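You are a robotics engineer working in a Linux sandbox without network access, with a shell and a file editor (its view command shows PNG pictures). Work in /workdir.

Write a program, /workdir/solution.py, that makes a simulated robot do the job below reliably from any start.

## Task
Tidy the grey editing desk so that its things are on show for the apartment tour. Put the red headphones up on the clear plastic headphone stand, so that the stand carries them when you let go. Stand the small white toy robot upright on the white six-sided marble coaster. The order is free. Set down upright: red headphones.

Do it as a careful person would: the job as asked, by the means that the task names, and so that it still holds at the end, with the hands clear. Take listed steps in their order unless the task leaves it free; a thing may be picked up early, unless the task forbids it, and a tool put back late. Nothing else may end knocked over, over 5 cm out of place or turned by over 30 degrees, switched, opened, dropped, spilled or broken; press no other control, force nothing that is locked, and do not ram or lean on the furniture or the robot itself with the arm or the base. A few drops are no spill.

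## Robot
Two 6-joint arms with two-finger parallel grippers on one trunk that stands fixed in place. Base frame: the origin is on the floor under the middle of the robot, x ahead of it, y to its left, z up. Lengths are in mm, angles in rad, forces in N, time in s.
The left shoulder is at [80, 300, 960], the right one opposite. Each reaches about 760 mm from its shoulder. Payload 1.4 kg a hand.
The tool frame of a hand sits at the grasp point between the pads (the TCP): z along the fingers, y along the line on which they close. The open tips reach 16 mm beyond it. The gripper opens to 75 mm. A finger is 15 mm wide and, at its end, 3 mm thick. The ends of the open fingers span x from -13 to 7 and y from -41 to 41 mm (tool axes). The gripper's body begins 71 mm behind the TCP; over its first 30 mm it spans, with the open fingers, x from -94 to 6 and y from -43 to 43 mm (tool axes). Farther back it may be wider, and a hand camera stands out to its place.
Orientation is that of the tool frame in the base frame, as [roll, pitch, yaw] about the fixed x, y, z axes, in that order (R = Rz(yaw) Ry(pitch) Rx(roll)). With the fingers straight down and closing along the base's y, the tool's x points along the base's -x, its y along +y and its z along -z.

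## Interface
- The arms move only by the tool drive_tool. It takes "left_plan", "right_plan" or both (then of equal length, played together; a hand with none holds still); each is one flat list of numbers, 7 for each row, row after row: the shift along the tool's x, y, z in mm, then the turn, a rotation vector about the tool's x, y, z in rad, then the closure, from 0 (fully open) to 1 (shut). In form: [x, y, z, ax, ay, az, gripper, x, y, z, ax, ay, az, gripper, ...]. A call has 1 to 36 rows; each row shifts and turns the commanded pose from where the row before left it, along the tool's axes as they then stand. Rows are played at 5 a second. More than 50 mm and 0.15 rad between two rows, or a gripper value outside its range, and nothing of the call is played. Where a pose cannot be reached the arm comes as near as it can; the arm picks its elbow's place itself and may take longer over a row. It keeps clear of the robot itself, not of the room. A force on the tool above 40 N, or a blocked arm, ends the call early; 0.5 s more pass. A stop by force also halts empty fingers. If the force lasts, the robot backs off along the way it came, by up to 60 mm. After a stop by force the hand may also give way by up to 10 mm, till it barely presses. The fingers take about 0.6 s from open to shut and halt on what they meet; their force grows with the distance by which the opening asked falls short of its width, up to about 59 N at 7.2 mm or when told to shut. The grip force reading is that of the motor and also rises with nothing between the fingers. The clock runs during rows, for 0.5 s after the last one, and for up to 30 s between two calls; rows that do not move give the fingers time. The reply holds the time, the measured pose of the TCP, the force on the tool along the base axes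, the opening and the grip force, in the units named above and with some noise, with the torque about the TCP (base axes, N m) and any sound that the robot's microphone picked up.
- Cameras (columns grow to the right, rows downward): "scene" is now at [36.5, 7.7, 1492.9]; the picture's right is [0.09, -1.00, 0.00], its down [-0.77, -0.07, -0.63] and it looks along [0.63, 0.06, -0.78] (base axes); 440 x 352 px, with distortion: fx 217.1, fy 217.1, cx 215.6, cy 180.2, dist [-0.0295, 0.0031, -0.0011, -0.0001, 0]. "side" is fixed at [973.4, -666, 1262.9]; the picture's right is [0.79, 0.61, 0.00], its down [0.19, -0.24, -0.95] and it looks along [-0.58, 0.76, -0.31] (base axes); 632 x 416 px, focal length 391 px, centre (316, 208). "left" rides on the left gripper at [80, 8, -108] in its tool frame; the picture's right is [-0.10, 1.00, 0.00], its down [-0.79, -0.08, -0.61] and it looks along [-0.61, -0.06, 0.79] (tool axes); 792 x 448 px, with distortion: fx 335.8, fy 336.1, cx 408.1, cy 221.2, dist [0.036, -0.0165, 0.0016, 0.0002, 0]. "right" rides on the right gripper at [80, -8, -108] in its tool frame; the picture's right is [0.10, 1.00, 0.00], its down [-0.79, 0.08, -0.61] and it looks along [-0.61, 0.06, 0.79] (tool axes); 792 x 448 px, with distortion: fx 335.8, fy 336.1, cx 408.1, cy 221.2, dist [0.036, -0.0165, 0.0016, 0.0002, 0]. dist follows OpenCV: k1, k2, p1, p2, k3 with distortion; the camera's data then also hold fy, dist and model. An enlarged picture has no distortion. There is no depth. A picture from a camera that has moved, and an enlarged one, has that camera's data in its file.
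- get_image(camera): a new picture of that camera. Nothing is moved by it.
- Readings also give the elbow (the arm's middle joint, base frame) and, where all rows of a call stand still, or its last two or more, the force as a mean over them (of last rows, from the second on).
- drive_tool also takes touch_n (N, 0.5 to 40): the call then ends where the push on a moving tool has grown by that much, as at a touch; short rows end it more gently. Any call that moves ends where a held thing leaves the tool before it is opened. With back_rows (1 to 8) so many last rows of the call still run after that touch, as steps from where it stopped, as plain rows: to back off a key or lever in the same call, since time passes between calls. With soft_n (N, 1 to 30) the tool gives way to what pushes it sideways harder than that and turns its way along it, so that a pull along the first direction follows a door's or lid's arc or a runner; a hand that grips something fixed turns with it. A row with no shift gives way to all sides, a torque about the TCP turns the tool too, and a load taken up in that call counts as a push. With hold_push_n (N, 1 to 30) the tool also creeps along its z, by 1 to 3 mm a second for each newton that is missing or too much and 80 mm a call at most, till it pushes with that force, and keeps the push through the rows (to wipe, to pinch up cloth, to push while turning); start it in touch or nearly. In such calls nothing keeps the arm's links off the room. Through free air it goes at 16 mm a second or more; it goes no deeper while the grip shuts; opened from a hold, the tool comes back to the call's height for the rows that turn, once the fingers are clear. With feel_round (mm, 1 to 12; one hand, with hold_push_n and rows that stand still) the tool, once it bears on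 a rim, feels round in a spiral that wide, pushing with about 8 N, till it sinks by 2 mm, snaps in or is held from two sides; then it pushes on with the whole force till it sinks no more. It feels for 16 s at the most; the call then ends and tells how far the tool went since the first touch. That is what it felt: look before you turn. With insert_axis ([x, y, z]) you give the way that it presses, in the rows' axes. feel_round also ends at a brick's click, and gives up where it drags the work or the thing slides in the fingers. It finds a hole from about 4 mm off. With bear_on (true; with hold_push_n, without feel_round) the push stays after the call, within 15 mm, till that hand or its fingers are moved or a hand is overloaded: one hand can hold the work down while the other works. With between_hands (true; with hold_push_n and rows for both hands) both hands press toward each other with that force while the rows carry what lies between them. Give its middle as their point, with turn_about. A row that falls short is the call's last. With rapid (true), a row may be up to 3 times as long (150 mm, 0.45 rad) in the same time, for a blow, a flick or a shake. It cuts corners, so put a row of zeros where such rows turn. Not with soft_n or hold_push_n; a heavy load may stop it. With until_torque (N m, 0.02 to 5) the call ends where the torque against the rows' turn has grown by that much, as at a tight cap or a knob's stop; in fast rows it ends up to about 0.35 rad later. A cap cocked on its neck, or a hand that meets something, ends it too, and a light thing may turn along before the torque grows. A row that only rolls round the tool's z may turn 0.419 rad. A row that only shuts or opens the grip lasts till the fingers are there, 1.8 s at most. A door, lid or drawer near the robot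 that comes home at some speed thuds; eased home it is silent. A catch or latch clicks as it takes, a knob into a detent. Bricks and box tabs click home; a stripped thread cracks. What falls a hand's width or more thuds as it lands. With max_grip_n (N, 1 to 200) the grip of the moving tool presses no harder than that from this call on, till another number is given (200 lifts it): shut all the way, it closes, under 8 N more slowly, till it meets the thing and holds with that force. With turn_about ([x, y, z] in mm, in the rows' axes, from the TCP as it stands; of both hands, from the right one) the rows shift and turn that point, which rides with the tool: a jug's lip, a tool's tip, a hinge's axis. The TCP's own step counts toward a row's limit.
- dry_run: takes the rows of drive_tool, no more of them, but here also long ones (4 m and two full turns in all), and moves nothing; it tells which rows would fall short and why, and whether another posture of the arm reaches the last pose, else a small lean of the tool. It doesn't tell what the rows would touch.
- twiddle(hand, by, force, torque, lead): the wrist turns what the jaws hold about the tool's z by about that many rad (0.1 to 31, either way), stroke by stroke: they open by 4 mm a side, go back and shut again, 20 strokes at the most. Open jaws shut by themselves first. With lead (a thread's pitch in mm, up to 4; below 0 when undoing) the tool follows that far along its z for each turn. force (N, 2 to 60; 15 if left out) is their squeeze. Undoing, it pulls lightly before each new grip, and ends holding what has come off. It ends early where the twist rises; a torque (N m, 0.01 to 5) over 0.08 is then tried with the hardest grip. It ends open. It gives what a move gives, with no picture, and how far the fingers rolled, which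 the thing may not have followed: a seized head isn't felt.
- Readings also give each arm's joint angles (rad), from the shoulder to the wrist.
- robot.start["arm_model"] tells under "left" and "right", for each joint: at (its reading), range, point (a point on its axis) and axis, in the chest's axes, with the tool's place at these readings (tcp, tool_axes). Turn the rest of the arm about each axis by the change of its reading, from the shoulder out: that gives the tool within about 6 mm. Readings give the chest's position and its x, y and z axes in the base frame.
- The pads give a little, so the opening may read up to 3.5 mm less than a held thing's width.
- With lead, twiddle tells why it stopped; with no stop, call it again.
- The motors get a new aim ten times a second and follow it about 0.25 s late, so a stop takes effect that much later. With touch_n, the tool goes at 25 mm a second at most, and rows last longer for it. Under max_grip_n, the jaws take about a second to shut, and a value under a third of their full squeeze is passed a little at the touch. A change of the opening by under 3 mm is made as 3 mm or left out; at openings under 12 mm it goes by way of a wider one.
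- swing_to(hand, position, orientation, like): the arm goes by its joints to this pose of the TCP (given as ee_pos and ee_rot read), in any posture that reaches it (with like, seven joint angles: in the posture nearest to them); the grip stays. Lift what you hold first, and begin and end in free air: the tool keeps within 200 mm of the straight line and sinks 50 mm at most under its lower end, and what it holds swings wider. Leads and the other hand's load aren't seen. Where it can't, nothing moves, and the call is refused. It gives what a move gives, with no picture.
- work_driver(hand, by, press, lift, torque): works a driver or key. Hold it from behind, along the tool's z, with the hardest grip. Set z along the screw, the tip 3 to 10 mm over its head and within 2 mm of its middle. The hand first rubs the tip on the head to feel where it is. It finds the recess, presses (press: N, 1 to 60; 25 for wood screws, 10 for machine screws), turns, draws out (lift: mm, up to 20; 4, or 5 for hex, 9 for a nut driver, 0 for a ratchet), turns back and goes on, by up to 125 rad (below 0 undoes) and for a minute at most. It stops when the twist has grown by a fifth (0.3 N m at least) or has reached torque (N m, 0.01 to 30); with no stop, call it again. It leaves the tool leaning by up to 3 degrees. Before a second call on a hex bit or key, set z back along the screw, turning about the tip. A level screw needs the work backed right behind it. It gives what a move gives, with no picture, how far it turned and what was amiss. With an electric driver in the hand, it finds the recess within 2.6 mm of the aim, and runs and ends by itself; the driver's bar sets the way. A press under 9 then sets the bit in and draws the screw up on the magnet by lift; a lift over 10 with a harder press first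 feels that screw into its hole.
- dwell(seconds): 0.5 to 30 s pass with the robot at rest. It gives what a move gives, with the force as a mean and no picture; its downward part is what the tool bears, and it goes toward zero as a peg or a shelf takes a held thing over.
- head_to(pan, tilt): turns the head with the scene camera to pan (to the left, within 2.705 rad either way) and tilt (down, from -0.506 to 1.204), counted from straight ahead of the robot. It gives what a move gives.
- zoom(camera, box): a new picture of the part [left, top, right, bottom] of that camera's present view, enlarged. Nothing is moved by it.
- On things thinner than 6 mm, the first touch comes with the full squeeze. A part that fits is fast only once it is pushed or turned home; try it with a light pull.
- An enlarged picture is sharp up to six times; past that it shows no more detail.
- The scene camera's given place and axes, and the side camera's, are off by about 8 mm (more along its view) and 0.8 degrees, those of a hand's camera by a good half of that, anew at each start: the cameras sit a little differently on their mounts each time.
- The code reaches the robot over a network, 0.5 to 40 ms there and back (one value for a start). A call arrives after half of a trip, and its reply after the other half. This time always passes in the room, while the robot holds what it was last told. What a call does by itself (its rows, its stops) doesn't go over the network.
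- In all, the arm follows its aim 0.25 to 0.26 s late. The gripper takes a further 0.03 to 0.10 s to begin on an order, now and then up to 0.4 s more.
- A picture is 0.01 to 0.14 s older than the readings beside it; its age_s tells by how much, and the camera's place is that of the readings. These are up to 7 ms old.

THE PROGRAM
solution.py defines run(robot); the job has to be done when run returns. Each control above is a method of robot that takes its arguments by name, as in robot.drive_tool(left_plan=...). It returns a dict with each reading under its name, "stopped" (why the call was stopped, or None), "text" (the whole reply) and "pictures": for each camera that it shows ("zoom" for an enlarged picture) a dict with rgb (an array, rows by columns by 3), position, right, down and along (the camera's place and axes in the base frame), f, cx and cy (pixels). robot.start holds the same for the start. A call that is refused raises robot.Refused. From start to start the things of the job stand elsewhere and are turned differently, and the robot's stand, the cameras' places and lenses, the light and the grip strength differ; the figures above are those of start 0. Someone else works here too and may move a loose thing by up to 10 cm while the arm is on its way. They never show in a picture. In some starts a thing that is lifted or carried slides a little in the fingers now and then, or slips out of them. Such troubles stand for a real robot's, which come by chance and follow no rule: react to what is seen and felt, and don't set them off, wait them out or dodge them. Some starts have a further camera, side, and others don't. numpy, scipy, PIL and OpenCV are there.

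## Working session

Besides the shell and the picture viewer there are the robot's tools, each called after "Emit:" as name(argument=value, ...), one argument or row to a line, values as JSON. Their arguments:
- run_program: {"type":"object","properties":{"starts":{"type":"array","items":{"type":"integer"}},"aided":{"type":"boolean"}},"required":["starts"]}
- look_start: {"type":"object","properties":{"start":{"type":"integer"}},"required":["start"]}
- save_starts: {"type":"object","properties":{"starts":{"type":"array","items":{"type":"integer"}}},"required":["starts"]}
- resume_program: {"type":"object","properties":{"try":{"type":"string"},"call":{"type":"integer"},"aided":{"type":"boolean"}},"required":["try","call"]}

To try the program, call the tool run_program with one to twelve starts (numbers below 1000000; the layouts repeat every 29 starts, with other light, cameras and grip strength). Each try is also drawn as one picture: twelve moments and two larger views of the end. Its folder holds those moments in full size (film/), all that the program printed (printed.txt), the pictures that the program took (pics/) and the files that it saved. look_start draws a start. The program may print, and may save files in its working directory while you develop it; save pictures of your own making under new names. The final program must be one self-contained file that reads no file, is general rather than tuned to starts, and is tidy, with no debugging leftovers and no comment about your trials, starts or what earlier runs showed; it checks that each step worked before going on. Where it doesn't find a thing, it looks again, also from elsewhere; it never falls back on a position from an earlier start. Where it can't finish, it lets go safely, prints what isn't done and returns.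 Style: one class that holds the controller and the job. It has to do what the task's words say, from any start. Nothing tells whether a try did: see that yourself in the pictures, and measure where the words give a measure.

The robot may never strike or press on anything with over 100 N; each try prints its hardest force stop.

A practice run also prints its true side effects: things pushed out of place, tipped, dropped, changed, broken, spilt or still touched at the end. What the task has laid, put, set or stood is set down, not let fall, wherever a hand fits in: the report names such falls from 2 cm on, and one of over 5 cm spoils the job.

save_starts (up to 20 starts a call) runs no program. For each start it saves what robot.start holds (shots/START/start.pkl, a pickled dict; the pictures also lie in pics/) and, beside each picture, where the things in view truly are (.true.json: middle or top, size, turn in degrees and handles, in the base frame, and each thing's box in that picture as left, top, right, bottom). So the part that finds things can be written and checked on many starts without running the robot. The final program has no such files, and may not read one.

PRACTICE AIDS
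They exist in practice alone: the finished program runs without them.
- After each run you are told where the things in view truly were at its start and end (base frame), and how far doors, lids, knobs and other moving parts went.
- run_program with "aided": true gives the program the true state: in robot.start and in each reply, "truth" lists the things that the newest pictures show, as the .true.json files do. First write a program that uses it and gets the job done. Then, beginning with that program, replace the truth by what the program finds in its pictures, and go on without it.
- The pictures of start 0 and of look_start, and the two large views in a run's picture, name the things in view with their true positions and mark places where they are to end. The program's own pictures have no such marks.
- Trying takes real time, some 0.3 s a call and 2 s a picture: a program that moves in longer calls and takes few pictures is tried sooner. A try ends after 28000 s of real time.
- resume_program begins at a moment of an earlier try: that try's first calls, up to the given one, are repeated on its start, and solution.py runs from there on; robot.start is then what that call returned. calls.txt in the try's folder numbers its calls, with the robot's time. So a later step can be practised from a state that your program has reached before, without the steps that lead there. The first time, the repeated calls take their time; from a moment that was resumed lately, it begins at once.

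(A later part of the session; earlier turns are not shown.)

```bash
cd /workdir; cat src/b_shapes.py; cat src/d_arm.py
```

```text
def span(xs, ys, zs):
    return np.array([(x, y, z) for x in xs for y in ys for z in zs], float)


def mirrored(parts):
    return [part(points * (side, 1, 1), *rest) for side in (1, -1) for points, *rest in parts]


def headphones_shape():
    """Upright about their middle: x from cup to cup, z up to the top of the band."""
    band = np.array([(0, 100.6, 14.9), (29.9, 99.7, 15), (45.2, 95.6, 15), (63.4, 81.4, 14.9),
                     (79.2, 62.9, 14.9), (88.2, 41.1, 14.7), (91.7, 15.3, 15), (92.7, -3.7, 12.6),
                     (89.8, -31.9, 6.3)])
    spine = band[:, :1] * X + band[:, 1:2] * Z
    outward = np.cross(np.r_[[X], np.gradient(spine, axis=0)[1:]], Y)
    outward *= band[:, 2:] / np.linalg.norm(outward, axis=1)[:, None]
    sections = [ring(c, a, 6.3 * Y, 12) for c, a in zip(spine, outward)]
    parts = [(np.r_[a, b], "band", "band") for a, b in zip(sections, sections[1:])]
    cup = pose((43.4, 0, -57), turn(Y, 17.9))
    for look, rings in (
            ("shell", [(0, 42.6, 51.9), (12, 42, 51.4), (19.7, 34.5, 43.6), (22.8, 30.4, 34.7)]),
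            ("cushion", [(0, 42.6, 51.9), (-7.1, 43.9, 53.5), (-16.1, 40.3, 49.6)]),
            ("recess", [(-16.1, 24, 29.3), (-16.4, 24, 29.3)])):
        points = np.concatenate([ring(x * X, a * Y, b * Z, 20) for x, a, b in rings])
        parts.append((apply(cup, points), look))
    parts += [(block((87.1, y, -12.6), (7.3, 1, 31.1)), "bright") for y in (10.9, -10.9)]
    return mirrored(parts)


def toy_shape():
    """Upright about its middle, facing along -y."""
    return [part(block((0, 0, 27.4), (54.8, 41.9, 42.8), 12), "white"),
            part(block((0, 0, -9.6), (34.6, 26.6, 35.7), 5.9), "white"),
            part(block((0, -13.6, -9.4), (19.4, 0.3, 15.1)), "slate")] + mirrored([
                (block((11, -1.4, -38), (15.9, 31.3, 19.8), 2.6), "white"),
                (drum((11, -22.6, 29), (11, -22.9, 29), 6.3 * X, 6.3 * Z), "slate"),
                (drum((20, 0, 27.3), (30.2, 0, 27.3), 6.6 * Y, 6.6 * Z), "slate"),
                (drum((14, 1.2, 6.7), (27.1, -4.3, -19.3), (0, 3.9, -0.8), (3.6, 0.4, 1.7), 12), "slate")])


def fingers_shape(gap):
    stations = [(16, -5.2, 6.2, 3.1), (-3.7, -21, 6, 6.1), (-19.1, -30.1, 6.5, 10.7),
                (-54.8, -53.6, 7.6, 24.3)]
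    sections = [span((x0, x1), (gap / 2, gap / 2 + thick), (z,)) for z, x0, x1, thick in stations]
    return [part(np.r_[a, b] * (1, side, 1), "plain", side)
            for side in (1, -1) for a, b in zip(sections, sections[1:])]


def upright_slab(a, b, low, high, back):
    return [(*(np.add(end, k * np.array(back))), z) for end in (a, b) for k in (0, 1) for z in (low, high)]


SHAPES = {
    "headphones": headphones_shape(),
    "toy": toy_shape(),
    "stand": [part(block((0, 0, -118), (124, 80, 4.1)), "clear"),
              part(block((0, 0, 115.6), (59, 43.4, 5.8)), "clear"),
              part(block((0, 0, 0), (17.3, 9.3, 230)), "clear")],
    "coaster": [part(drum(5 * Z, 5.5 * Z, 58 * X, 58 * Y, 6), "bright")],
}
# How each thing can rest: its axes, its middle's height, and the turns (degrees) worth trying.
RESTS = {
    "headphones": [(turn(X, 101), 35, range(0, 360, 6))],
    "toy": [(np.eye(3), 48, range(0, 360, 15))]
    + [(turn(X, a), 19, range(0, 360, 10)) for a in (-86, 86)]
    + [(turn(Y, a), 29, range(0, 360, 10)) for a in (-90, 90)],
    "stand": [(np.eye(3), 120, range(0, 180, 10))],
    "coaster": [(np.eye(3), 5.5, range(0, 60, 10))],
}
LEANS = {"headphones": [(turn(X, a), height, range(0, 360, 10))
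                        for a, height in ((85, 44), (65, 70), (45, 90), (20, 108))]}
# The furniture in its own frame: x along the desk, y toward its back, z up from the floor.
DESK, RISER, FOOT = 760, 860, 869
DESK_FRONT, DESK_END, RISER_FRONT, RISER_END = 183, 745, 480, 652
FOOT_MIDDLE, FOOT_RADIUS = (388, 664), 94
PILLAR = 755, -285
FURNITURE = [
    part(span((-720, 754), (DESK_FRONT, 760), (735, DESK)), "plain"),
    part(span((-640, RISER_END), (RISER_FRONT, 753), (850, RISER)), "plain", "riser"),
    part(span((315, RISER_END), (RISER_FRONT, 753), (DESK, 850)), "plain", "riser"),
    part(upright_slab((124, 737), (628.5, 538), 928, 1249.5, (2.4, 6.3)), "black"),
    part(drum((*FOOT_MIDDLE, RISER), (*FOOT_MIDDLE, FOOT - 1), FOOT_RADIUS * X, FOOT_RADIUS * Y, 24), "black"),
    part(span((810, 1121), (222, 591), (758, 778)), "plain"),
]
FARTHER_FURNITURE = [
    part(upright_slab((-400, 545), (105, 735), 922, 1250, (-7, 20)), "black"),
    part(drum((*FOOT_MIDDLE, RISER), (*FOOT_MIDDLE, 1020), 30 * X, 30 * Y, 8), "black"),
    part(span((530, 630), (595, 670), (RISER, 876)), "black"),
    part(drum((*PILLAR, 0), (*PILLAR, 2000), 296 * X, 296 * Y, 32), "white"),
]
# ---------------------------------------------------------------- the arms
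SIDES = {"left": 1, "right": -1}
JOINTS = [0, 1, 3, 4, 5, 6]
OPEN = 75.0


def as_arm(model, chest, side):
    axes = np.array(model["axis"], float)[JOINTS] @ chest[:3, :3].T
    axes /= np.linalg.norm(axes, axis=1)[:, None]
    points = apply(chest, model["point"])[JOINTS]
    tool = chest @ pose(model["tcp"], Rotation.from_matrix(np.array(model["tool_axes"]).T).as_matrix())
    wrist = points[4] + axes[4] * (axes[4] @ (points[5] - points[4]))
    arm = {"at": np.array(model["at"])[JOINTS], "range": np.array(model["range"])[JOINTS].T,
           "points": points, "axes": axes, "tool": tool, "side": side,
           "wrist": apply(inverse(tool), wrist),
           "shoulder": (np.hypot(*(points[1] - points[0])[:2]), points[1, 2] - points[0, 2]),
           "links": np.linalg.norm(np.diff([*points[1:4], wrist], axis=0), axis=1)}
    arm["bends"] = bends(arm, tool)
    arm["senses"] = np.sign(bends(arm, forward(arm, arm["at"] + 0.1)[0]) - arm["bends"])
    return arm


def forward(arm, q):
    """The tool's pose at these joint angles, and each joint's point and axis."""
    R, t, points, axes = np.eye(3), np.zeros(3), [], []
    for point, axis, angle in zip(arm["points"], arm["axes"], q - arm["at"]):
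        points.append(R @ point + t)
        axes.append(R @ axis)
        R = R @ cv2.Rodrigues(axis * angle)[0]
        t = points[-1] - R @ point
    return pose(t, R) @ arm["tool"], np.array(points), np.array(axes)


def bends(arm, T):
    """The arm's swing, its three pitches, and the hand's sway and roll for a tool pose."""
    x, y, z = T[:3, :3] @ arm["wrist"] + T[:3, 3] - arm["points"][0]
    swing = math.atan2(y, x)
    c, s = math.cos(swing), math.sin(swing)
    across = c * T[1, :3] - s * T[0, :3]
    pitch = math.atan2(-T[2, 2], c * T[0, 2] + s * T[1, 2])
    upper, fore, short = arm["links"]
    out = math.hypot(x, y) - arm["shoulder"][0] - short * math.cos(pitch)
    up = z - arm["shoulder"][1] + short * math.sin(pitch)
    fold = (out ** 2 + up ** 2 - upper ** 2 - fore ** 2) / (2 * upper * fore)
    if abs(fold) > 1 or abs(across[2]) > 0.999:
        return None
    elbow = math.acos(fold)
    shoulder = -math.atan2(up, out) - math.atan2(fore * math.sin(elbow), upper + fore * fold)
    return np.array([swing, shoulder, elbow, math.remainder(pitch - shoulder - elbow, math.tau),
                     math.asin(across[2]), math.atan2(across[0], across[1])])


def solve(arm, T, spare):
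    """The joint angles for a tool pose, with so much to spare (rad) at each limit, or None."""
    bent = bends(arm, T)
    if bent is None or bent[2] < 0.1 + 2.5 * spare or abs(bent[4]) > 1.3 - spare:
        return None
    q = arm["at"] + arm["senses"] * (bent - arm["bends"])
    return q if (q > arm["range"][0] + spare).all() and (q < arm["range"][1] - spare).all() else None


def strain(arm, T, q):
    """A cost that grows as the arm stretches out and as its joints near their limits."""
    _, _, elbow, _, sway, _ = bends(arm, T)
    spare = np.minimum(q - arm["range"][0], arm["range"][1] - q)
    return (np.maximum(0, 1 - spare / 0.45) ** 2).sum() * 3 + 12 * max(0, 0.75 - elbow) ** 2 + sway ** 2


def hand_balls(T, gap, side):
    """Balls (x, y, z, radius) that cover a hand at T; the six at the fingers' ends come first."""
    finger = [(0, 2, 8, 2), (-7, 4, -10, 11), (-14, 8, -28, 19), (-6, 11, -52, 16),
              (-40, 11, -52, 18), (-75, 11, -54, 17)]
    balls = [(x, s * (y + gap / 2), z, r) for x, y, z, r in finger for s in (1, -1)]
    balls += [(x, y, -78, 22) for x in (-13, -44, -75) for y in (-24, 24)]
    balls += [(-43, 0, -110, 33), (-43, 0, -150, 34)]
    balls += [(x, 8 * side, -108, r) for x, r in ((5, 8), (25, 8), (45, 8), (80, 18))]
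    balls = np.array(balls, float)
    return np.c_[apply(T, balls[:, :3]), balls[:, 3]]


def arm_balls(arm, q, T, gap):
    """Balls that cover the hand at T, and then the forearm."""
    _, points, axes = forward(arm, q)
    links = [(points[4], 38), (points[4] + 25 * arm["side"] * axes[4], 38),
             ((points[3] + points[4]) / 2, 42)]
    links += [(points[3] + k / 6 * (points[2] - points[3]), 45) for k in range(7)]
    return np.r_[hand_balls(T, gap, arm["side"]), [(*p, r) for p, r in links]]


def arm_shape(arm, q, T, gap):
    """Convex parts, in the base frame, that cover the hand at T and the forearm in a picture."""
    _, points, axes = forward(arm, q)
    parts = [p[0] for p in fingers_shape(gap)]
    parts += [block((-42, s * (gap / 2 + 12), -54), (98, 24, 24)) for s in (1, -1)]
    parts += [block((-44, 0, -72), (100, 86, 30)), drum((-43, 0, -80), (-43, 0, -175), 31 * X, 31 * Y),
              block((30, 8 * arm["side"], -108), (90, 10, 10)),
              block((80, 8 * arm["side"], -108), (30, 24, 30), 8)]
    parts = [apply(T, p) for p in parts]
    motor = points[4] + 22 * arm["side"] * axes[4]
    for a, b, size in ((points[4], motor, 72), (points[4], points[3], 76), (points[3], points[2], 86)):
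        parts.append(np.r_[block(a, [size] * 3, size / 2.5), block(b, [size] * 3, size / 2.5)])
    return [(p,) for p in parts]


def as_obstacles(placed):
    """The face planes of all parts of these (shape, pose) pairs, and where each part's begin."""
    planes = [p[1] @ inverse(T) for shape, T in placed for p in shape]
    return np.concatenate(planes).astype(np.float32), np.cumsum([0] + [len(p) for p in planes[:-1]])


def clearance(balls, obstacles):
    planes, starts = obstacles
    heights = balls[:, :3].astype(np.float32) @ planes[:, :3].T + planes[:, 3]
    return float((np.maximum.reduceat(heights, starts, axis=1).min(1) - balls[:, 3]).min())


def surface_balls(name, T):
    """Points spread over a thing at this pose, as balls without a radius."""
    return np.c_[apply(T, SURFACES[name]), np.zeros(len(SURFACES[name]))]


def thinned(shape):
    points = np.concatenate([p[0] for p in shape])
    return points[np.unique(np.floor(points / 11), axis=0, return_index=True)[1]]


SURFACES = {name: thinned(SHAPES[name]) for name in ("headphones", "toy")}


def headphones_grasps():
    """Ways to take the band by its edges: (cost, tool pose on the thing, opening it leaves)."""
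    itself = as_obstacles([(SHAPES["headphones"], pose())])
    for side, (place, angle, cost), pitch, roll in itertools.product(
            (-1, 1), (((85, 0, 48), 72, 0), ((69, 0, 75), 48, 2)), (0, 15, -15, 30, -30, 45, -45), (0, 180)):
        axes = turn(Y, side * (angle - 90)) @ pointing(-90, pitch) @ turn(Z, roll)
        grasp = pose(np.multiply(place, (side, 1, 1)), axes)
        if clearance(hand_balls(grasp, OPEN, 0)[6:], itself) > 10:
            yield cost + abs(pitch) / 10 + roll / 90, grasp, 30


def toy_grasps():
    """Ways to take the toy by its head, and from below by its legs."""
    for azimuth, width, extra in ((90, 53, 0), (270, 53, 0.5), (0, 41, 1.5), (180, 41, 1.5)):
        for pitch, roll in itertools.product((25, 20, 15, 30, 40, 50, 65, 0), (0, 180)):
            axes = pointing(azimuth, pitch) @ turn(Z, roll)
            yield extra + abs(pitch - 25) / 12 + roll / 90, pose(27 * Z - 4 * axes[:, 2], axes), width
    for azimuth, pitch in itertools.product((90, 270), (-30, -45, -55)):
        axes = pointing(azimuth, pitch)
        yield 8, pose(-37 * Z - 5 * axes[:, 2], axes), 37


GRASPS = {"headphones": list(headphones_grasps()), "toy": list(toy_grasps())}
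```

```bash
cd /workdir; sed -n 1,360p src/e_controller.py
```

```text
# ---------------------------------------------------------------- the job
BASES = {"headphones": "stand", "toy": "coaster"}
SQUEEZE = {"headphones": 200, "toy": 30}
RELEASE_GAP = {"headphones": 56, "toy": OPEN}
HEAD_TURNS = [(-0.1, 0.85), (0.15, 0.8), (-0.3, 0.95)]
PARKS = {"left": pose((330, 330, 980), pointing(5, 60)), "right": pose((335, -295, 970), pointing(0, 60))}
LOOKOUTS = {"right": pose((560, -290, 1130), pointing(15, 80)), "left": pose((450, 130, 1060), pointing(-20, 75))}
HUNG = 25       # the middle of the hung headphones above that of the stand
STOOD = 53.5    # the middle of the standing toy above that of the coaster
LIFT = 28       # the height at which the band passes over the stand's plate
CROWN, SLOT = 95 * Z, -95 * Z    # on the headphones: under the band's top, and between the cups
FIRM, LOOSE = (20, 20, 2, 1.5, 1.5, 10), (15, 15, 10, 8, 8, 10)
FAINT, SEEN, PLAIN = 0.4, 0.55, 0.7    # shares of its edges by which a thing is likely, seen, beyond doubt


class DeskTidier:
    """Hangs the headphones on their stand and stands the toy on its coaster.

    All poses are in the frame of the head camera, levelled by the furniture. A step that does not
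    work out raises RuntimeError; the job then gets its hands clear, looks again and starts anew."""

    def __init__(self, robot):
        self.robot, self.reading = robot, robot.start
        chest = pose(robot.start["chest position"], np.array(robot.start["chest axes"]).T)
        self.arms = {hand: as_arm(robot.start["arm_model"][hand], chest, side) for hand, side in SIDES.items()}
        self.aim = {hand: self.read(hand) for hand in SIDES}
        self.closure = dict.fromkeys(SIDES, 0.0)
        self.lean = {hand: pose() for hand in SIDES}
        self.bias = np.zeros(3)
        self.mounts = {camera: (pose(), 0.0) for camera in ("scene", *SIDES)}
        self.scene = self.room = None
        self.things = {}
        self.hand = self.held = self.grip = None

    # ------------------------------------------------------------ readings

    def call(self, control, **arguments):
        try:
            reply = getattr(self.robot, control)(**arguments)
        except self.robot.Refused as refusal:
            raise RuntimeError(f"{control} was refused: {refusal}") from refusal
        if "left_ee_pos" in reply:
            self.reading = reply
        return reply

    def read(self, hand):
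        axes = Rotation.from_euler("xyz", self.reading[hand + "_ee_rot"]).as_matrix()
        return pose(self.reading[hand + "_ee_pos"], axes)

    def as_seen(self, hand, T):
        """A pose as the motors read it, put right by what the cameras have shown."""
        return shifted(T @ self.lean[hand], self.bias)

    def tool(self, hand):
        return self.as_seen(hand, self.read(hand))

    def as_read(self, hand, T):
        return shifted(T, -self.bias) @ inverse(self.lean[hand])

    def joints(self, hand):
        return np.array(self.reading[hand + "_joint angles"])[JOINTS]

    def gap(self, hand):
        return self.reading[hand + "_finger_gap"]

    def load(self):
        return self.tool(self.hand) @ self.grip

    def arm_parts(self, hand):
        return arm_shape(self.arms[hand], self.joints(hand), self.tool(hand), self.gap(hand))

    # ------------------------------------------------------------ moving

    def drive(self, hand, poses, relax=False, **options):
        """Plays one row for each pose. The command keeps the lead over the soft arm that it has now;
        with relax, that lead fades out."""
        lead = difference(self.aim[hand], self.read(hand))
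        aims = [self.aim[hand]] + [moved(self.as_read(hand, T), lead * (max(0, 0.75 - k / 4) if relax else 1))
                                   for k, T in enumerate(poses)]
        steps = [difference(inverse(A) @ B, pose()) for A, B in zip(aims, aims[1:])]
        for first in range(0, len(steps), 36):
            rows = [float(v) for step in steps[first:first + 36] for v in (*step, self.closure[hand])]
            reply = self.call("drive_tool", **{hand + "_plan": rows}, **options)
            short = reply["stopped"] or "out of reach" in reply["text"]
            self.aim[hand] = self.read(hand) if short else aims[first + len(rows) // 7]
            if self.held and (self.gap(self.hand) < 4 or "left the tool" in reply["text"]):
                name, self.held = self.held, None
                raise RuntimeError(f"the {name} slipped out of the fingers")
            if reply["stopped"]:
                raise RuntimeError(f"the {hand} arm was stopped: {reply['stopped']}")
            if short:
                return

    def pivot(self):
        return pose(self.grip[:3, 3]) if self.held else pose()

    def glide(self, hand, goal, speed=15, relax=False):
        self.drive(hand, paced(path_through([self.tool(hand), goal], self.pivot()), speed), relax)

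    def settle(self, hand, goal, tolerance, speed=15):
        """Goes straight to a pose and makes up for sag and friction. Gives the distance left."""
        for _ in range(4):
            self.glide(hand, goal, speed)
            left = np.linalg.norm(((self.tool(hand) - goal) @ self.pivot())[:3, 3])
            if left < tolerance:
                break
        return left

    def set_fingers(self, hand, closure, **options):
        self.closure[hand] = closure
        self.drive(hand, [self.tool(hand)] * 4, **options)

    def obstacles(self, hand, without=None):
        other = next(h for h in SIDES if h != hand)
        placed = [(SHAPES[name], T) for name, T in self.things.items() if name != without]
        return as_obstacles(placed + [(FURNITURE + FARTHER_FURNITURE, self.room),
                                      ([part(p, "plain") for p, in self.arm_parts(other)], pose())])

    def room_at(self, hand, T, obstacles):
        """How far the arm and its load keep from the obstacles; minus infinity if out of reach."""
        q = solve(self.arms[hand], self.as_read(hand, T), 0.02)
        if q is None:
            return -np.inf
        balls = arm_balls(self.arms[hand], q, T, self.gap(hand))
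        if self.held:
            balls = np.r_[balls, surface_balls(self.held, T @ self.grip)]
        return clearance(balls, obstacles)

    def detours(self, hand, start, goal):
        """Lists of poses from start to goal, the short ones that keep a load low over the desk first."""
        arm, chance, found = self.arms[hand], np.random.default_rng(0), []
        first, last = self.joints(hand), solve(arm, self.as_read(hand, goal), 0)
        for k in range(400):
            size, vias = 10 + k / 3, []
            for share in ((0.5,), (0.3, 0.7))[k % 2]:
                T = between(start, goal, share, self.pivot())
                if k % 4 > 1 and last is not None:
                    T = self.as_seen(hand, forward(arm, first + share * (last - first))[0])
                vias.append(moved(T, chance.normal(0, 1, 6) * size / (1, 1, 1, 350, 350, 350)))
            _, depth, height = apply(inverse(self.room), [(T @ self.pivot())[:3, 3] for T in vias]).T
            risk = height.max() / 2 + 2 * max(0, DESK_FRONT + 90 - depth.min())
            found.append((milestones([start, *vias, goal])[-1] + bool(self.held) * risk, [start, *vias, goal]))
        return [poses for _, poses in sorted(found, key=lambda entry: entry[0])]

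    def route(self, hand, goal):
        """A free path to a pose. It may begin and end near things, as long as it draws away."""
        start, obstacles = self.tool(hand), self.obstacles(hand)
        first, last = (self.room_at(hand, T, obstacles) - 3 for T in (start, goal))

        def is_free(poses, margin):
            if any(self.room_at(hand, T, obstacles) < min(margin, first, last) for T in poses[1:-1]):
                return False
            path = path_through(poses, self.pivot())
            along = milestones(path)
            needed = np.minimum(max(first, -10) + 0.2 * along, last + 0.2 * (along[-1] - along))
            return all(self.room_at(hand, path[k], obstacles) > min(margin, needed[k])
                       for k in sorted(range(1, len(path)), key=lambda k: k % 4))

        if is_free([start, goal], 25):
            return path_through([start, goal], self.pivot())
        for margin, poses in itertools.product((25, 12), self.detours(hand, start, goal)):
            if is_free(poses, margin):
                return path_through(poses, self.pivot())
        raise RuntimeError(f"the {hand} arm finds no free way")

    def travel(self, hand, goal):
        self.drive(hand, paced(self.route(hand, goal), 32), relax=True)
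        if apart(self.tool(hand), goal) > 45:
            raise RuntimeError(f"the {hand} arm did not arrive")

    # ------------------------------------------------------------ looking

    def scene_view(self, points=None):
        """A view from the head without the arms, enlarged round these points if any are given."""
        if points is None:
            picture = self.call("get_image", camera="scene")["pictures"]["scene"]
        else:
            pixels, size = project(self.scene, pose(), points), np.array(self.scene["open"].shape[::-1])
            half = np.clip(np.ptp(pixels, axis=0) / 2 + 8, size / 12, size / 2)
            middle = np.clip((pixels.min(0) + pixels.max(0)) / 2, half, size - half)
            box = [int(v) for v in (*(middle - half), *(middle + half))]
            picture = self.call("zoom", camera="scene", box=box)["pictures"]["zoom"]
        view = as_view(picture)
        view["camera"] = view["camera"] @ self.mounts["scene"][0]
        for hand in SIDES:
            view = covered(view, self.arm_parts(hand), pose(), view["f"] / 80)
        return view

    def close_view(self, *placed):
        return self.scene_view(np.concatenate([apply(T, p[0]) for name, T in placed for p in SHAPES[name]]))

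    def hand_view(self, hand):
        """A view from a hand. The open fingers in it show how the camera sits on its mount."""
        view = as_view(self.call("get_image", camera=hand)["pictures"][hand])
        given = inverse(self.read(hand)) @ view["camera"]
        if self.gap(hand) > OPEN - 5:
            upper = dict(view, camera=given, open=view["open"] * (np.arange(len(view["open"])) < 320)[:, None])
            guesses = [(pose(z * Z), lattice(X, Y, 12, 1.5)) for z in (-6, -2, 2, 6)]
            fingers, score = search(fingers_shape(self.gap(hand)), upper, guesses, (4, 4, 4, 0.5, 0.5, 0.5), 3)
            if score > max(0.5, self.mounts[hand][1]):
                self.mounts[hand] = inverse(given) @ inverse(fingers) @ given, score
        view["camera"] = self.tool(hand) @ given @ self.mounts[hand][0]
        return covered(view, self.arm_parts(hand), pose(), 5)

    def find_room(self):
        """Finds the desk and the monitor on it, and levels the head camera by them."""
        guesses = [(pose(axes=turn(Z, a)), lattice(X, Y, 180, 8)) for a in np.arange(-63, -26, 1.5)]
        for pan, nod in HEAD_TURNS:
            self.call("head_to", pan=pan, tilt=nod)
            view = self.scene_view()
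            found, score = search(FURNITURE, view, guesses, (30, 30, 12, 1, 1, 3), 1, 4, 500)
            if score > 0.5:
                self.room = pose((*found[:2, 3], 0), turn(Z, heading(found[:3, 0])))
                self.scene = dict(view, camera=self.room @ inverse(found) @ view["camera"])
                self.mounts["scene"] = inverse(view["camera"]) @ self.scene["camera"], score
                return
        raise RuntimeError("the desk can't be made out")

    def grounded(self, name, points):
        """These points, put down on what lies under them."""
        x, y, _ = apply(inverse(self.room), points).T
        level = np.where((y > RISER_FRONT) & (x < RISER_END), RISER, DESK)
        level[np.hypot(x - FOOT_MIDDLE[0], y - FOOT_MIDDLE[1]) < FOOT_RADIUS] = FOOT
        if name == "toy" and "coaster" in self.things:
            level[np.linalg.norm(points[:, :2] - self.things["coaster"][:2, 3], axis=1) < 52] = DESK + 11
        return np.c_[points[:, :2], level]

    def rested(self, name, T):
        """The resting pose that is close to this pose, or None."""
        for axes, height, _ in RESTS[name]:
            up, place = T[:3, :3] @ axes[2], self.grounded(name, T[None, :3, 3])[0] + height * Z
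            if up[2] > math.cos(math.radians(9)) and abs(place[2] - T[2, 3]) < 22:
                return pose(place, Rotation.from_rotvec(np.cross(up, Z)).as_matrix() @ T[:3, :3])
        return None

    def without_others(self, view, name, near):
        """The view with what stands in front of a place left out."""
        placed = {**self.things, **({self.held: self.load()} if self.held else {})}
        eye = view["camera"][:3, 3]
        for other in set(BASES) & set(placed) - {name}:
            if np.linalg.norm(placed[other][:3, 3] - eye) < np.linalg.norm(near - eye) + 60:
                view = covered(view, SHAPES[other], placed[other], view["f"] / 250)
        return view

    def seek(self, name, view, patches):
        """Looks for a thing over some patches of spots, first in the likeliest ways to lie."""
        def guesses(rests):
            return [(pose(height * Z, turn(Z, yaw) @ axes), spots)
                    for axes, height, yaws in rests for yaw in yaws for spots in patches]

        rests = RESTS[name]
        rounds = [(guesses(rests[:1]), FIRM), (guesses(rests[1:]), FIRM)]
        if name == "headphones" and "stand" in self.things:
            hook = self.things["stand"][:3, 3] + HUNG * Z
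            rounds.append(([(pose(hook, turn(Z, heading(hook) + yaw)), lattice(X, Y, 24, 4))
                            for yaw in range(0, 181, 6)], LOOSE))
        if name in BASES:
            rounds.append((guesses(rests[:1] + LEANS.get(name, [])), LOOSE))
        best = None, 0.0
        for tried, spread in rounds:
            T, score = search(SHAPES[name], view, tried, spread, count=70)
            if score > best[1] + 0.04 * (spread is LOOSE):
                best = T, score
            if best[1] > PLAIN:
                break
        return best

    def confirm(self, name, near, view=None):
        """Looks closely for a thing near a pose, and notes where it is if it's there."""
        view = self.without_others(view or self.close_view((name, near)), name, near[:3, 3])
        rested = self.rested(name, near)
        T, score = fit(SHAPES[name], *((near, view, LOOSE) if rested is None else (rested, view, FIRM)))
        if score < PLAIN or name == "toy":
            other = self.seek(name, view, [self.grounded(name, near[:3, 3] + lattice(X, Y, 24, 3))])
            if other[1] > score + 0.02:
                T, score = other
        if score > SEEN:
            self.things[name] = T
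        return score > SEEN

    def outlooks(self):
        """Views of the desk: all of it, its parts, and then from the hands."""
        for xs in ((100, DESK_END), (-60, 300), (200, 550), (450, DESK_END)):
            yield self.scene_view(apply(self.room, span(xs, (DESK_FRONT, 640), (DESK, RISER + 60))))
        for hand in () if self.held else LOOKOUTS:
            self.travel(hand, self.as_seen(hand, LOOKOUTS[hand]))
            view = self.hand_view(hand)
            self.clear_hands()
            yield view

    def locate(self, name):
        """Finds a thing where it was last seen, or else anywhere on the desk."""
        if name in self.things and self.confirm(name, self.things[name]):
            return
        self.things.pop(name, None)
        grid = np.mgrid[-60:DESK_END:5, DESK_FRONT:700:5, 0:1].reshape(3, -1).T
        spots = self.grounded(name, apply(self.room, grid))
        for view in self.outlooks():
            shown = spots[in_sight(view, project(view, pose(), spots + 30 * Z))]
            T, score = self.seek(name, view, np.array_split(shown, 3))
            if score > FAINT and self.confirm(name, T):
                return
            if score > PLAIN:
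                self.things[name] = T
                return
        raise RuntimeError(f"the {name} can't be found")

    def sight(self, hand, name, doubt, trust):
        """Sees a thing from a hand, up to doubt (mm) from its known place. What it is off by goes to
        put the hand's pose right if it is less than trust. Tells whether that was so."""
        view, known = self.hand_view(hand), self.things[name]
        faces = (known, known @ pose(axes=turn(Z, 180))) if name == "toy" else (known,)
        guesses = [(shifted(turned(face, Z, yaw, known[:3, 3]), z * Z), lattice(X, Y, doubt, 3))
                   for face in faces for yaw in (-14, -7, 0, 7, 14) for z in (-doubt / 3, 0, doubt / 3)]
        T, score = search(SHAPES[name], view, guesses, (15, 15, 15, 4, 4, 6), 3, 8)
        if score < FAINT + 0.05:
            raise RuntimeError(f"the {name} is not where it was seen")
        in_hand, rested = inverse(self.tool(hand)) @ T, self.rested(name, T)
        stayed = np.linalg.norm((T - known)[:2, 3]) < trust
        if rested is not None:
            lean = self.lean[hand] @ pose(axes=(in_hand @ inverse(rested) @ self.tool(hand))[:3, :3].T)
            if Rotation.from_matrix(lean[:3, :3]).magnitude() < 0.12:
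                self.lean[hand] = lean
            off = (*known[:2, 3], rested[2, 3]) - (self.tool(hand) @ in_hand)[:3, 3]
            self.bias += off * (stayed, stayed, 1)
        self.things[name] = self.tool(hand) @ in_hand
        return stayed

    def check_grip(self, view):
        """Measures how the held thing sits in the fingers: it may have slid or turned in them."""
        tool, load = self.tool(self.hand), self.load()
        if self.held == "toy":
            view, factor, shifts = self.hand_view(self.hand), 4, lattice(tool[:3, 0], tool[:3, 2], 26, 2)
        else:
            factor, shifts = 2, lattice(*view["camera"][:3, :2].T, 32, 4)
        guesses = [(turned(load, tool[:3, 1], angle, tool[:3, 3]), shifts) for angle in range(-48, 49, 6)]
        T, score = search(SHAPES[self.held], view, guesses, (6, 6, 6, 4, 4, 4), factor, 4)
        if score < FAINT:
            raise RuntimeError(f"the {self.held} can't be made out in the hand")
        self.grip = inverse(tool) @ T

    def watch(self):
        """Looks again at the held thing and at its base. Gives how far either has shifted."""
        base = BASES[self.held]
        grip, stood = self.grip, self.things[base]
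        view = self.close_view((base, stood), *[(self.held, self.load())] * (self.held == "headphones"))
        self.check_grip(view)
        if not self.confirm(base, stood, view):
            view = self.without_others(view, base, stood[:3, 3])
            edges = project(view, stood, outline(SHAPES[base], stood, view, 100)[0])
            if in_sight(view, edges).mean() > 0.45:
                self.locate(base)
        return max(apart(grip, self.grip) / 2, np.linalg.norm((self.things[base] - stood)[:3, 3]))

    # ------------------------------------------------------------ planning

    def reaches(self, hand, T):
        return solve(self.arms[hand], self.as_read(hand, T), 0.07) is not None

    def effort(self, hand, poses, gaps, obstacles):
```

```bash
cd /workdir; sed -n 361,690p src/e_controller.py
```

```text
        """The cost of having the hand at these poses; infinite if one is out of reach or too tight."""
        if not all(self.reaches(hand, T) for T in poses):
            return np.inf
        arm, cost = self.arms[hand], 0
        for T, gap in zip(poses, gaps):
            q = solve(arm, self.as_read(hand, T), 0)
            balls = arm_balls(arm, q, T, gap)
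            free = min(clearance(balls[:6], obstacles) + 6, clearance(balls[6:], obstacles))
            if free < 6:
                return np.inf
            cost = max(cost, strain(arm, self.as_read(hand, T), q) + 5 * max(0, 1 - free / 25) ** 2)
        return cost

    def approach(self, hand, G):
        """The poses that lead to a grasp. The far ones lean toward the arm if it can't reach them."""
        left = turn(Z, heading(G[:3, 3] - self.arms[hand]["points"][0]))[:, 1]
        poses = []
        for place, leans in (((30, 0, -130), (0, 10, 20, 30)), ((0, 0, -70), (0, 8, 16)), ((0, 0, -38), (0,))):
            tried = [turned(G @ pose(place), left, -lean, G[:3, 3]) for lean in leans]
            poses.append(next((T for T in tried if self.reaches(hand, T)), tried[0]))
        return poses + [G]

    def takings(self, T, ways, obstacles):
        """Those ways (cost, hand, grasp, opening) by which a thing at T can be taken, best first."""
        found = []
        for cost, hand, grasp, opening in ways:
            if self.reaches(hand, T @ grasp):
                poses = self.approach(hand, T @ grasp) + [shifted(T @ grasp, 30 * Z)]
                cost += self.effort(hand, poses, [OPEN] * 4 + [opening], obstacles[hand])
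                found.append((cost, hand, grasp, opening))
        return sorted((way for way in found if way[0] < np.inf), key=lambda way: way[0])

    def hover(self, name, goal):
        """Where the held thing waits before it is hung or stood at its goal."""
        if name == "headphones" and tilt(goal) < 45:
            return shifted(goal, LIFT * Z + 105 * goal[:3, 1])
        return shifted(goal, 40 * Z)

    def ends(self, name, hand, grip):
        """The poses, with their costs, in which a thing may end on its base."""
        middle = self.things[BASES[name]][:3, 3]
        if name == "headphones":
            best = heading(middle - self.scene["camera"][:3, 3]) + 90 - 15 * SIDES[hand]
            return [((yaw / 12) ** 2, pose(middle + HUNG * Z, turn(Z, best + yaw))) for yaw in range(-36, 37, 6)]
        inward = turn(Z, heading(self.arms[hand]["points"][0] - middle))
        insets = [(0, 0, 0), (8, 0, 0), (16, 0, 0), (8, 14, 0), (8, -14, 0)] @ inward.T
        return [(np.linalg.norm(inset) / 10 + abs(tip),
                 pose(middle + STOOD * Z + inset, turn(Z, yaw) @ turn(grip[1, :3], tip)))
                for yaw in range(0, 360, 10) for inset in insets for tip in (0, -5, 5)]

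    def best_end(self, name, hand, grip, opening, ends, obstacles):
        """The least cost and the pose among these ends for a thing that is held like this."""
        best, grasp = (np.inf, None), inverse(grip)
        for cost, goal in sorted(ends, key=lambda end: end[0]):
            if cost < best[0] and self.reaches(hand, goal @ grasp):
                hover, G = self.hover(name, goal), goal @ grasp
                cost += self.effort(hand, [hover @ grasp, shifted(G, LIFT * Z), G, G @ pose(-75 * Z)],
                                    [opening] * 2 + [RELEASE_GAP[name]] * 2, obstacles)
                if cost < best[0] and clearance(surface_balls(name, hover), obstacles) > 12:
                    best = cost, goal
        return best

    def stopovers(self, name, near):
        """Poses, with their costs, in which a thing can rest on a free part of the desk."""
        others = as_obstacles([(FURNITURE[1:], self.room)]
                              + [(SHAPES[other], T) for other, T in self.things.items() if other != name])
        found = []
        for spot in apply(self.room, span(range(120, 700, 50), ((DESK_FRONT + RISER_FRONT) / 2,), (DESK,))):
            for number, (axes, height, _) in enumerate(RESTS[name]):
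                for yaw in range(0, 360, 30):
                    stop = pose(spot + height * Z, turn(Z, yaw) @ axes)
                    free = clearance(surface_balls(name, stop), others)
                    if free > 15:
                        found.append((np.linalg.norm(spot - near) / 100 + 3 * (number > 0) + 100 / free, stop))
        return sorted(found, key=lambda entry: entry[0])

    def finishing_ways(self, name, ways, obstacles):
        """These ways to hold a thing, with the cost of bringing it onto its base added."""
        for cost, hand, grasp, opening in ways:
            grip = inverse(grasp)
            cost += self.best_end(name, hand, grip, opening, self.ends(name, hand, grip), obstacles[hand])[0]
            if cost < np.inf:
                yield cost, hand, grasp, opening

    def plan(self, name):
        """The hand, grasp and opening to take a thing with, and a stopover if one grasp won't do."""
        obstacles = {hand: self.obstacles(hand, name) for hand in SIDES}
        ways = [(cost, hand, grasp, opening) for cost, grasp, opening in GRASPS[name] for hand in SIDES]
        takings = self.takings(self.things[name], ways, obstacles)
        plans = [(*way, None) for way in itertools.islice(self.finishing_ways(name, takings, obstacles), 8)]
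        if takings and all(plan[0] > 8 for plan in plans):
            finishers = list(self.finishing_ways(name, ways, obstacles))
            for cost, stop in self.stopovers(name, self.things[name][:3, 3]):
                first = self.takings(stop, takings, obstacles)
                second = first and self.takings(stop, finishers, obstacles)
                if second:
                    plans.append((cost + first[0][0] + second[0][0], *first[0][1:], stop))
                if len(plans) > 20:
                    break
        if not plans:
            raise RuntimeError(f"no hand can take the {name} to the {BASES[name]}")
        return min(plans, key=lambda plan: plan[0])[1:]

    # ------------------------------------------------------------ handling

    def pick(self, name, hand, grasp):
        """Closes in on a thing in stages, with a look before each, and grips it."""
        self.hand, was = hand, self.things[name]
        self.travel(hand, self.approach(hand, was @ grasp)[0])
        still, score = fit(SHAPES[name], was, self.close_view((name, was)), FIRM)
        unmoved = score > FAINT and np.linalg.norm((still - was)[:3, 3]) < 8
        for stage, doubt, trust, tolerance in ((1, 42, 45 if unmoved else 20, 8), (2, 15, 15, 4), (3, 12, 10, 2.5)):
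            meant = self.things[name] @ grasp
            stayed = self.sight(hand, name, doubt, trust)
            _, grasp, opening = min(GRASPS[name], key=lambda way: apart(self.things[name] @ way[1], meant))
            poses = self.approach(hand, self.things[name] @ grasp)
            if not stayed and (stage == 3 or self.effort(hand, poses, [OPEN] * 4, self.obstacles(hand, name)) > 20):
                raise RuntimeError(f"the {name} has been moved")
            left = self.settle(hand, poses[stage], tolerance)
        if left > 7:
            raise RuntimeError(f"the hand does not get to the {name}")
        self.set_fingers(hand, 1.0, max_grip_n=SQUEEZE[name])
        if abs(self.gap(hand) - opening) > 10:
            raise RuntimeError(f"the fingers missed the {name}")
        self.held, self.grip = name, inverse(self.tool(hand)) @ self.things.pop(name)

    def draw_clear(self):
        """Lifts the held thing off what it is on, or takes it back from the stand."""
        hand, load = self.hand, self.load()
        if self.held == "headphones" and tilt(load) < 45 and "stand" in self.things:
            hook = self.things["stand"][:3, 3] + HUNG * Z
            if np.linalg.norm((load[:3, 3] - hook)[:2]) < 70:
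                self.settle(hand, shifted(self.tool(hand), (hook[2] + LIFT - load[2, 3]) * Z), 5, 8)
                self.glide(hand, shifted(self.tool(hand), 100 * load[:3, 1] * (1, 1, 0)), 10)
        elif self.room_at(hand, self.tool(hand), self.obstacles(hand)) < 15:
            back = -10 * self.tool(hand)[:3, 2] * (1, 1, 0)
            self.settle(hand, shifted(self.tool(hand), 30 * Z + back), 10, 12)

    def carry(self, ends, look):
        """Takes the held thing to the best of some ends, looking on the way. Gives that end."""
        hand = self.hand
        look()
        for _ in range(6):
            _, goal = self.best_end(self.held, hand, self.grip, self.gap(hand), ends(), self.obstacles(hand))
            if goal is None:
                raise RuntimeError(f"the {self.held} can't be put there as it is held")
            path = self.route(hand, self.hover(self.held, goal) @ inverse(self.grip))
            for leg in np.array_split(path[1:], len(path) // 10 + 1):
                self.drive(hand, paced([self.tool(hand), *leg], 28))
                if look() > 15:
                    break
            else:
                return goal
        raise RuntimeError(f"the {self.held} or the place for it keeps shifting")

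    def lower(self, height):
        """Lowers the held thing till it is carried, which should be at about this height. Friction may
        also halt the arm for a step or two, so a halt higher up has to last longer to count."""
        heights = [self.load()[2, 3]]
        for _ in range(int((heights[0] - height) / 6) + 9):
            self.glide(self.hand, shifted(self.tool(self.hand), -6 * Z), 9)
            heights.append(self.load()[2, 3])
            over = heights[-1] - height
            steps = 2 if over < 7 else 5
            if len(heights) > steps and heights[-1 - steps] - heights[-1] < 2 * steps:
                if over < 20:
                    return
                break
            if over < -22:
                break
        raise RuntimeError(f"the {self.held} did not come to rest where it should")

    def let_go(self):
        hand, name = self.hand, self.held
        self.things[name], self.held = self.load(), None
        self.set_fingers(hand, 1 - RELEASE_GAP[name] / OPEN)
        self.glide(hand, shifted(self.tool(hand) @ pose(-75 * Z), 15 * (name == "toy") * Z), relax=True)
        self.closure[hand] = 0.0

    def hang(self, goal):
        """Slides the slot between the cups over the stand's post and lowers the band on its plate."""
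        for back in (70, 45, 25, 12, 3):
            for _ in range(7):
                hung = pose(self.things["stand"][:3, 3] + HUNG * Z, goal[:3, :3])
                self.glide(self.hand, hung @ pose((0, back, LIFT)) @ inverse(self.grip), 12)
                self.watch()
                hung = pose(self.things["stand"][:3, 3] + HUNG * Z, goal[:3, :3])
                if np.linalg.norm((hung - goal)[:2, 3]) > 20:
                    raise RuntimeError("the stand has moved")
                slot, crown = apply(inverse(hung) @ self.load(), [SLOT, CROWN])
                if abs(slot[0]) < (3 if 10 < back < 50 else 6) and np.abs(crown - CROWN - (0, back, LIFT)).max() < 8:
                    break
            else:
                raise RuntimeError("the headphones don't line up with the stand")
        self.lower(hung[2, 3])
        self.watch()
        if not self.is_on_base("headphones", self.load()):
            raise RuntimeError("the band does not lie on the stand")

    def set_down(self, goal, look):
        for _ in range(4):
            self.settle(self.hand, shifted(goal, 14 * Z) @ inverse(self.grip), 5, 12)
            if look() < 6:
                break
        self.lower(goal[2, 3])

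    def deliver(self):
        """Puts the held thing on its base, and lets go once it is seen to be there."""
        name = self.held
        self.draw_clear()
        if BASES[name] not in self.things:
            self.locate(BASES[name])
        goal = self.carry(lambda: self.ends(name, self.hand, self.grip), self.watch)
        if name == "headphones":
            self.hang(goal)
        else:
            self.set_down(goal, self.watch)
            self.watch()
            if not self.is_on_base(name, self.load()):
                raise RuntimeError("the toy does not stand on the coaster")
        self.let_go()

    def put_aside(self, stop=None):
        """Sets the held thing down on the desk: at this stopover if it can, else where it is free."""
        def ends():
            return [(0, stop)] * (stop is not None) + [
                (cost + 20, T) for cost, T in self.stopovers(self.held, self.load()[:3, 3])]

        def look():
            grip = self.grip
            with contextlib.suppress(RuntimeError):
                self.check_grip(self.close_view((self.held, self.load())))
            return apart(grip, self.grip) / 2

        self.draw_clear()
        self.set_down(self.carry(ends, look), look)
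        self.let_go()

    def clear_hands(self):
        """Backs the empty hands off whatever they are at and parks them, open, out of the view."""
        for hand in SIDES:
            park = self.as_seen(hand, PARKS[hand])
            if apart(self.tool(hand), park) < 45:
                continue
            if self.room is None:
                self.drive(hand, paced(path_through(
                    [self.tool(hand), shifted(self.tool(hand), 50 * Z), park], pose()), 30))
            else:
                if self.closure[hand] and self.gap(hand) > 12:
                    self.set_fingers(hand, 0.0)
                if self.closure[hand] or self.room_at(hand, self.tool(hand), self.obstacles(hand)) < 12:
                    self.glide(hand, shifted(self.tool(hand) @ pose(-60 * Z), 15 * Z), relax=True)
                self.closure[hand] = 0.0
                self.travel(hand, park)

    # ------------------------------------------------------------ the whole job

    def is_on_base(self, name, T):
        middle = self.things[BASES[name]][:3, 3]
        if name == "headphones":
            off = apply(T, CROWN) - (middle + HUNG * Z + CROWN)
            return tilt(T) < 20 and np.linalg.norm(off[:2]) < 22 and -15 < off[2] < 20
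        off = T[:3, 3] - (middle + STOOD * Z)
        return tilt(T) < 12 and np.linalg.norm(off[:2]) < 27 and abs(off[2]) < 20

    def survey(self, name):
        """With the hands clear, finds a thing and its base, and what else may be in the way."""
        self.clear_hands()
        if self.room is None:
            self.find_room()
        for other in ("stand", "coaster", *BASES):
            try:
                self.locate(other)
            except RuntimeError:
                if other in (name, BASES[name]):
                    raise

    def see_to(self, name, attempts):
        """Works on one thing till it is seen on its base with the hands clear. Tells if it is."""
        setbacks = 0
        for attempt in range(attempts + 1):
            try:
                if self.held and (setbacks > 1 or self.held != name or attempt == attempts):
                    self.put_aside()
                if not self.held:
                    setbacks = 0
                    self.survey(name)
                    if self.is_on_base(name, self.things[name]):
                        return True
                    if attempt == attempts:
                        break
                    hand, grasp, _, stop = self.plan(name)
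                    self.pick(name, hand, grasp)
                    if stop is not None:
                        self.put_aside(stop)
                        continue
                self.deliver()
            except RuntimeError as setback:
                print(f"Setback: {setback}.")
                setbacks += 1
        return False

    def give_up(self):
        """Sets down what is still held on whatever lies under it, and gets the hands clear."""
        with contextlib.suppress(RuntimeError):
            if self.held:
                load = self.load()
                lowest = surface_balls(self.held, load)[:, 2].min()
                self.lower(load[2, 3] - lowest + self.grounded(self.held, load[None, :3, 3])[0, 2])
        with contextlib.suppress(RuntimeError):
            if self.held:
                self.let_go()
            self.clear_hands()

    def work(self):
        for _ in range(3):
            done = {name: self.see_to(name, 6) for name in BASES}
            if all(done.values()) and all(n in self.things and self.is_on_base(n, self.things[n]) for n in BASES):
                break
        self.give_up()
        for name, base in BASES.items():
            print(f"{'Done' if done[name] else 'Not done'}: the {name} on the {base}.")


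def run(robot):
    DeskTidier(robot).work()
```

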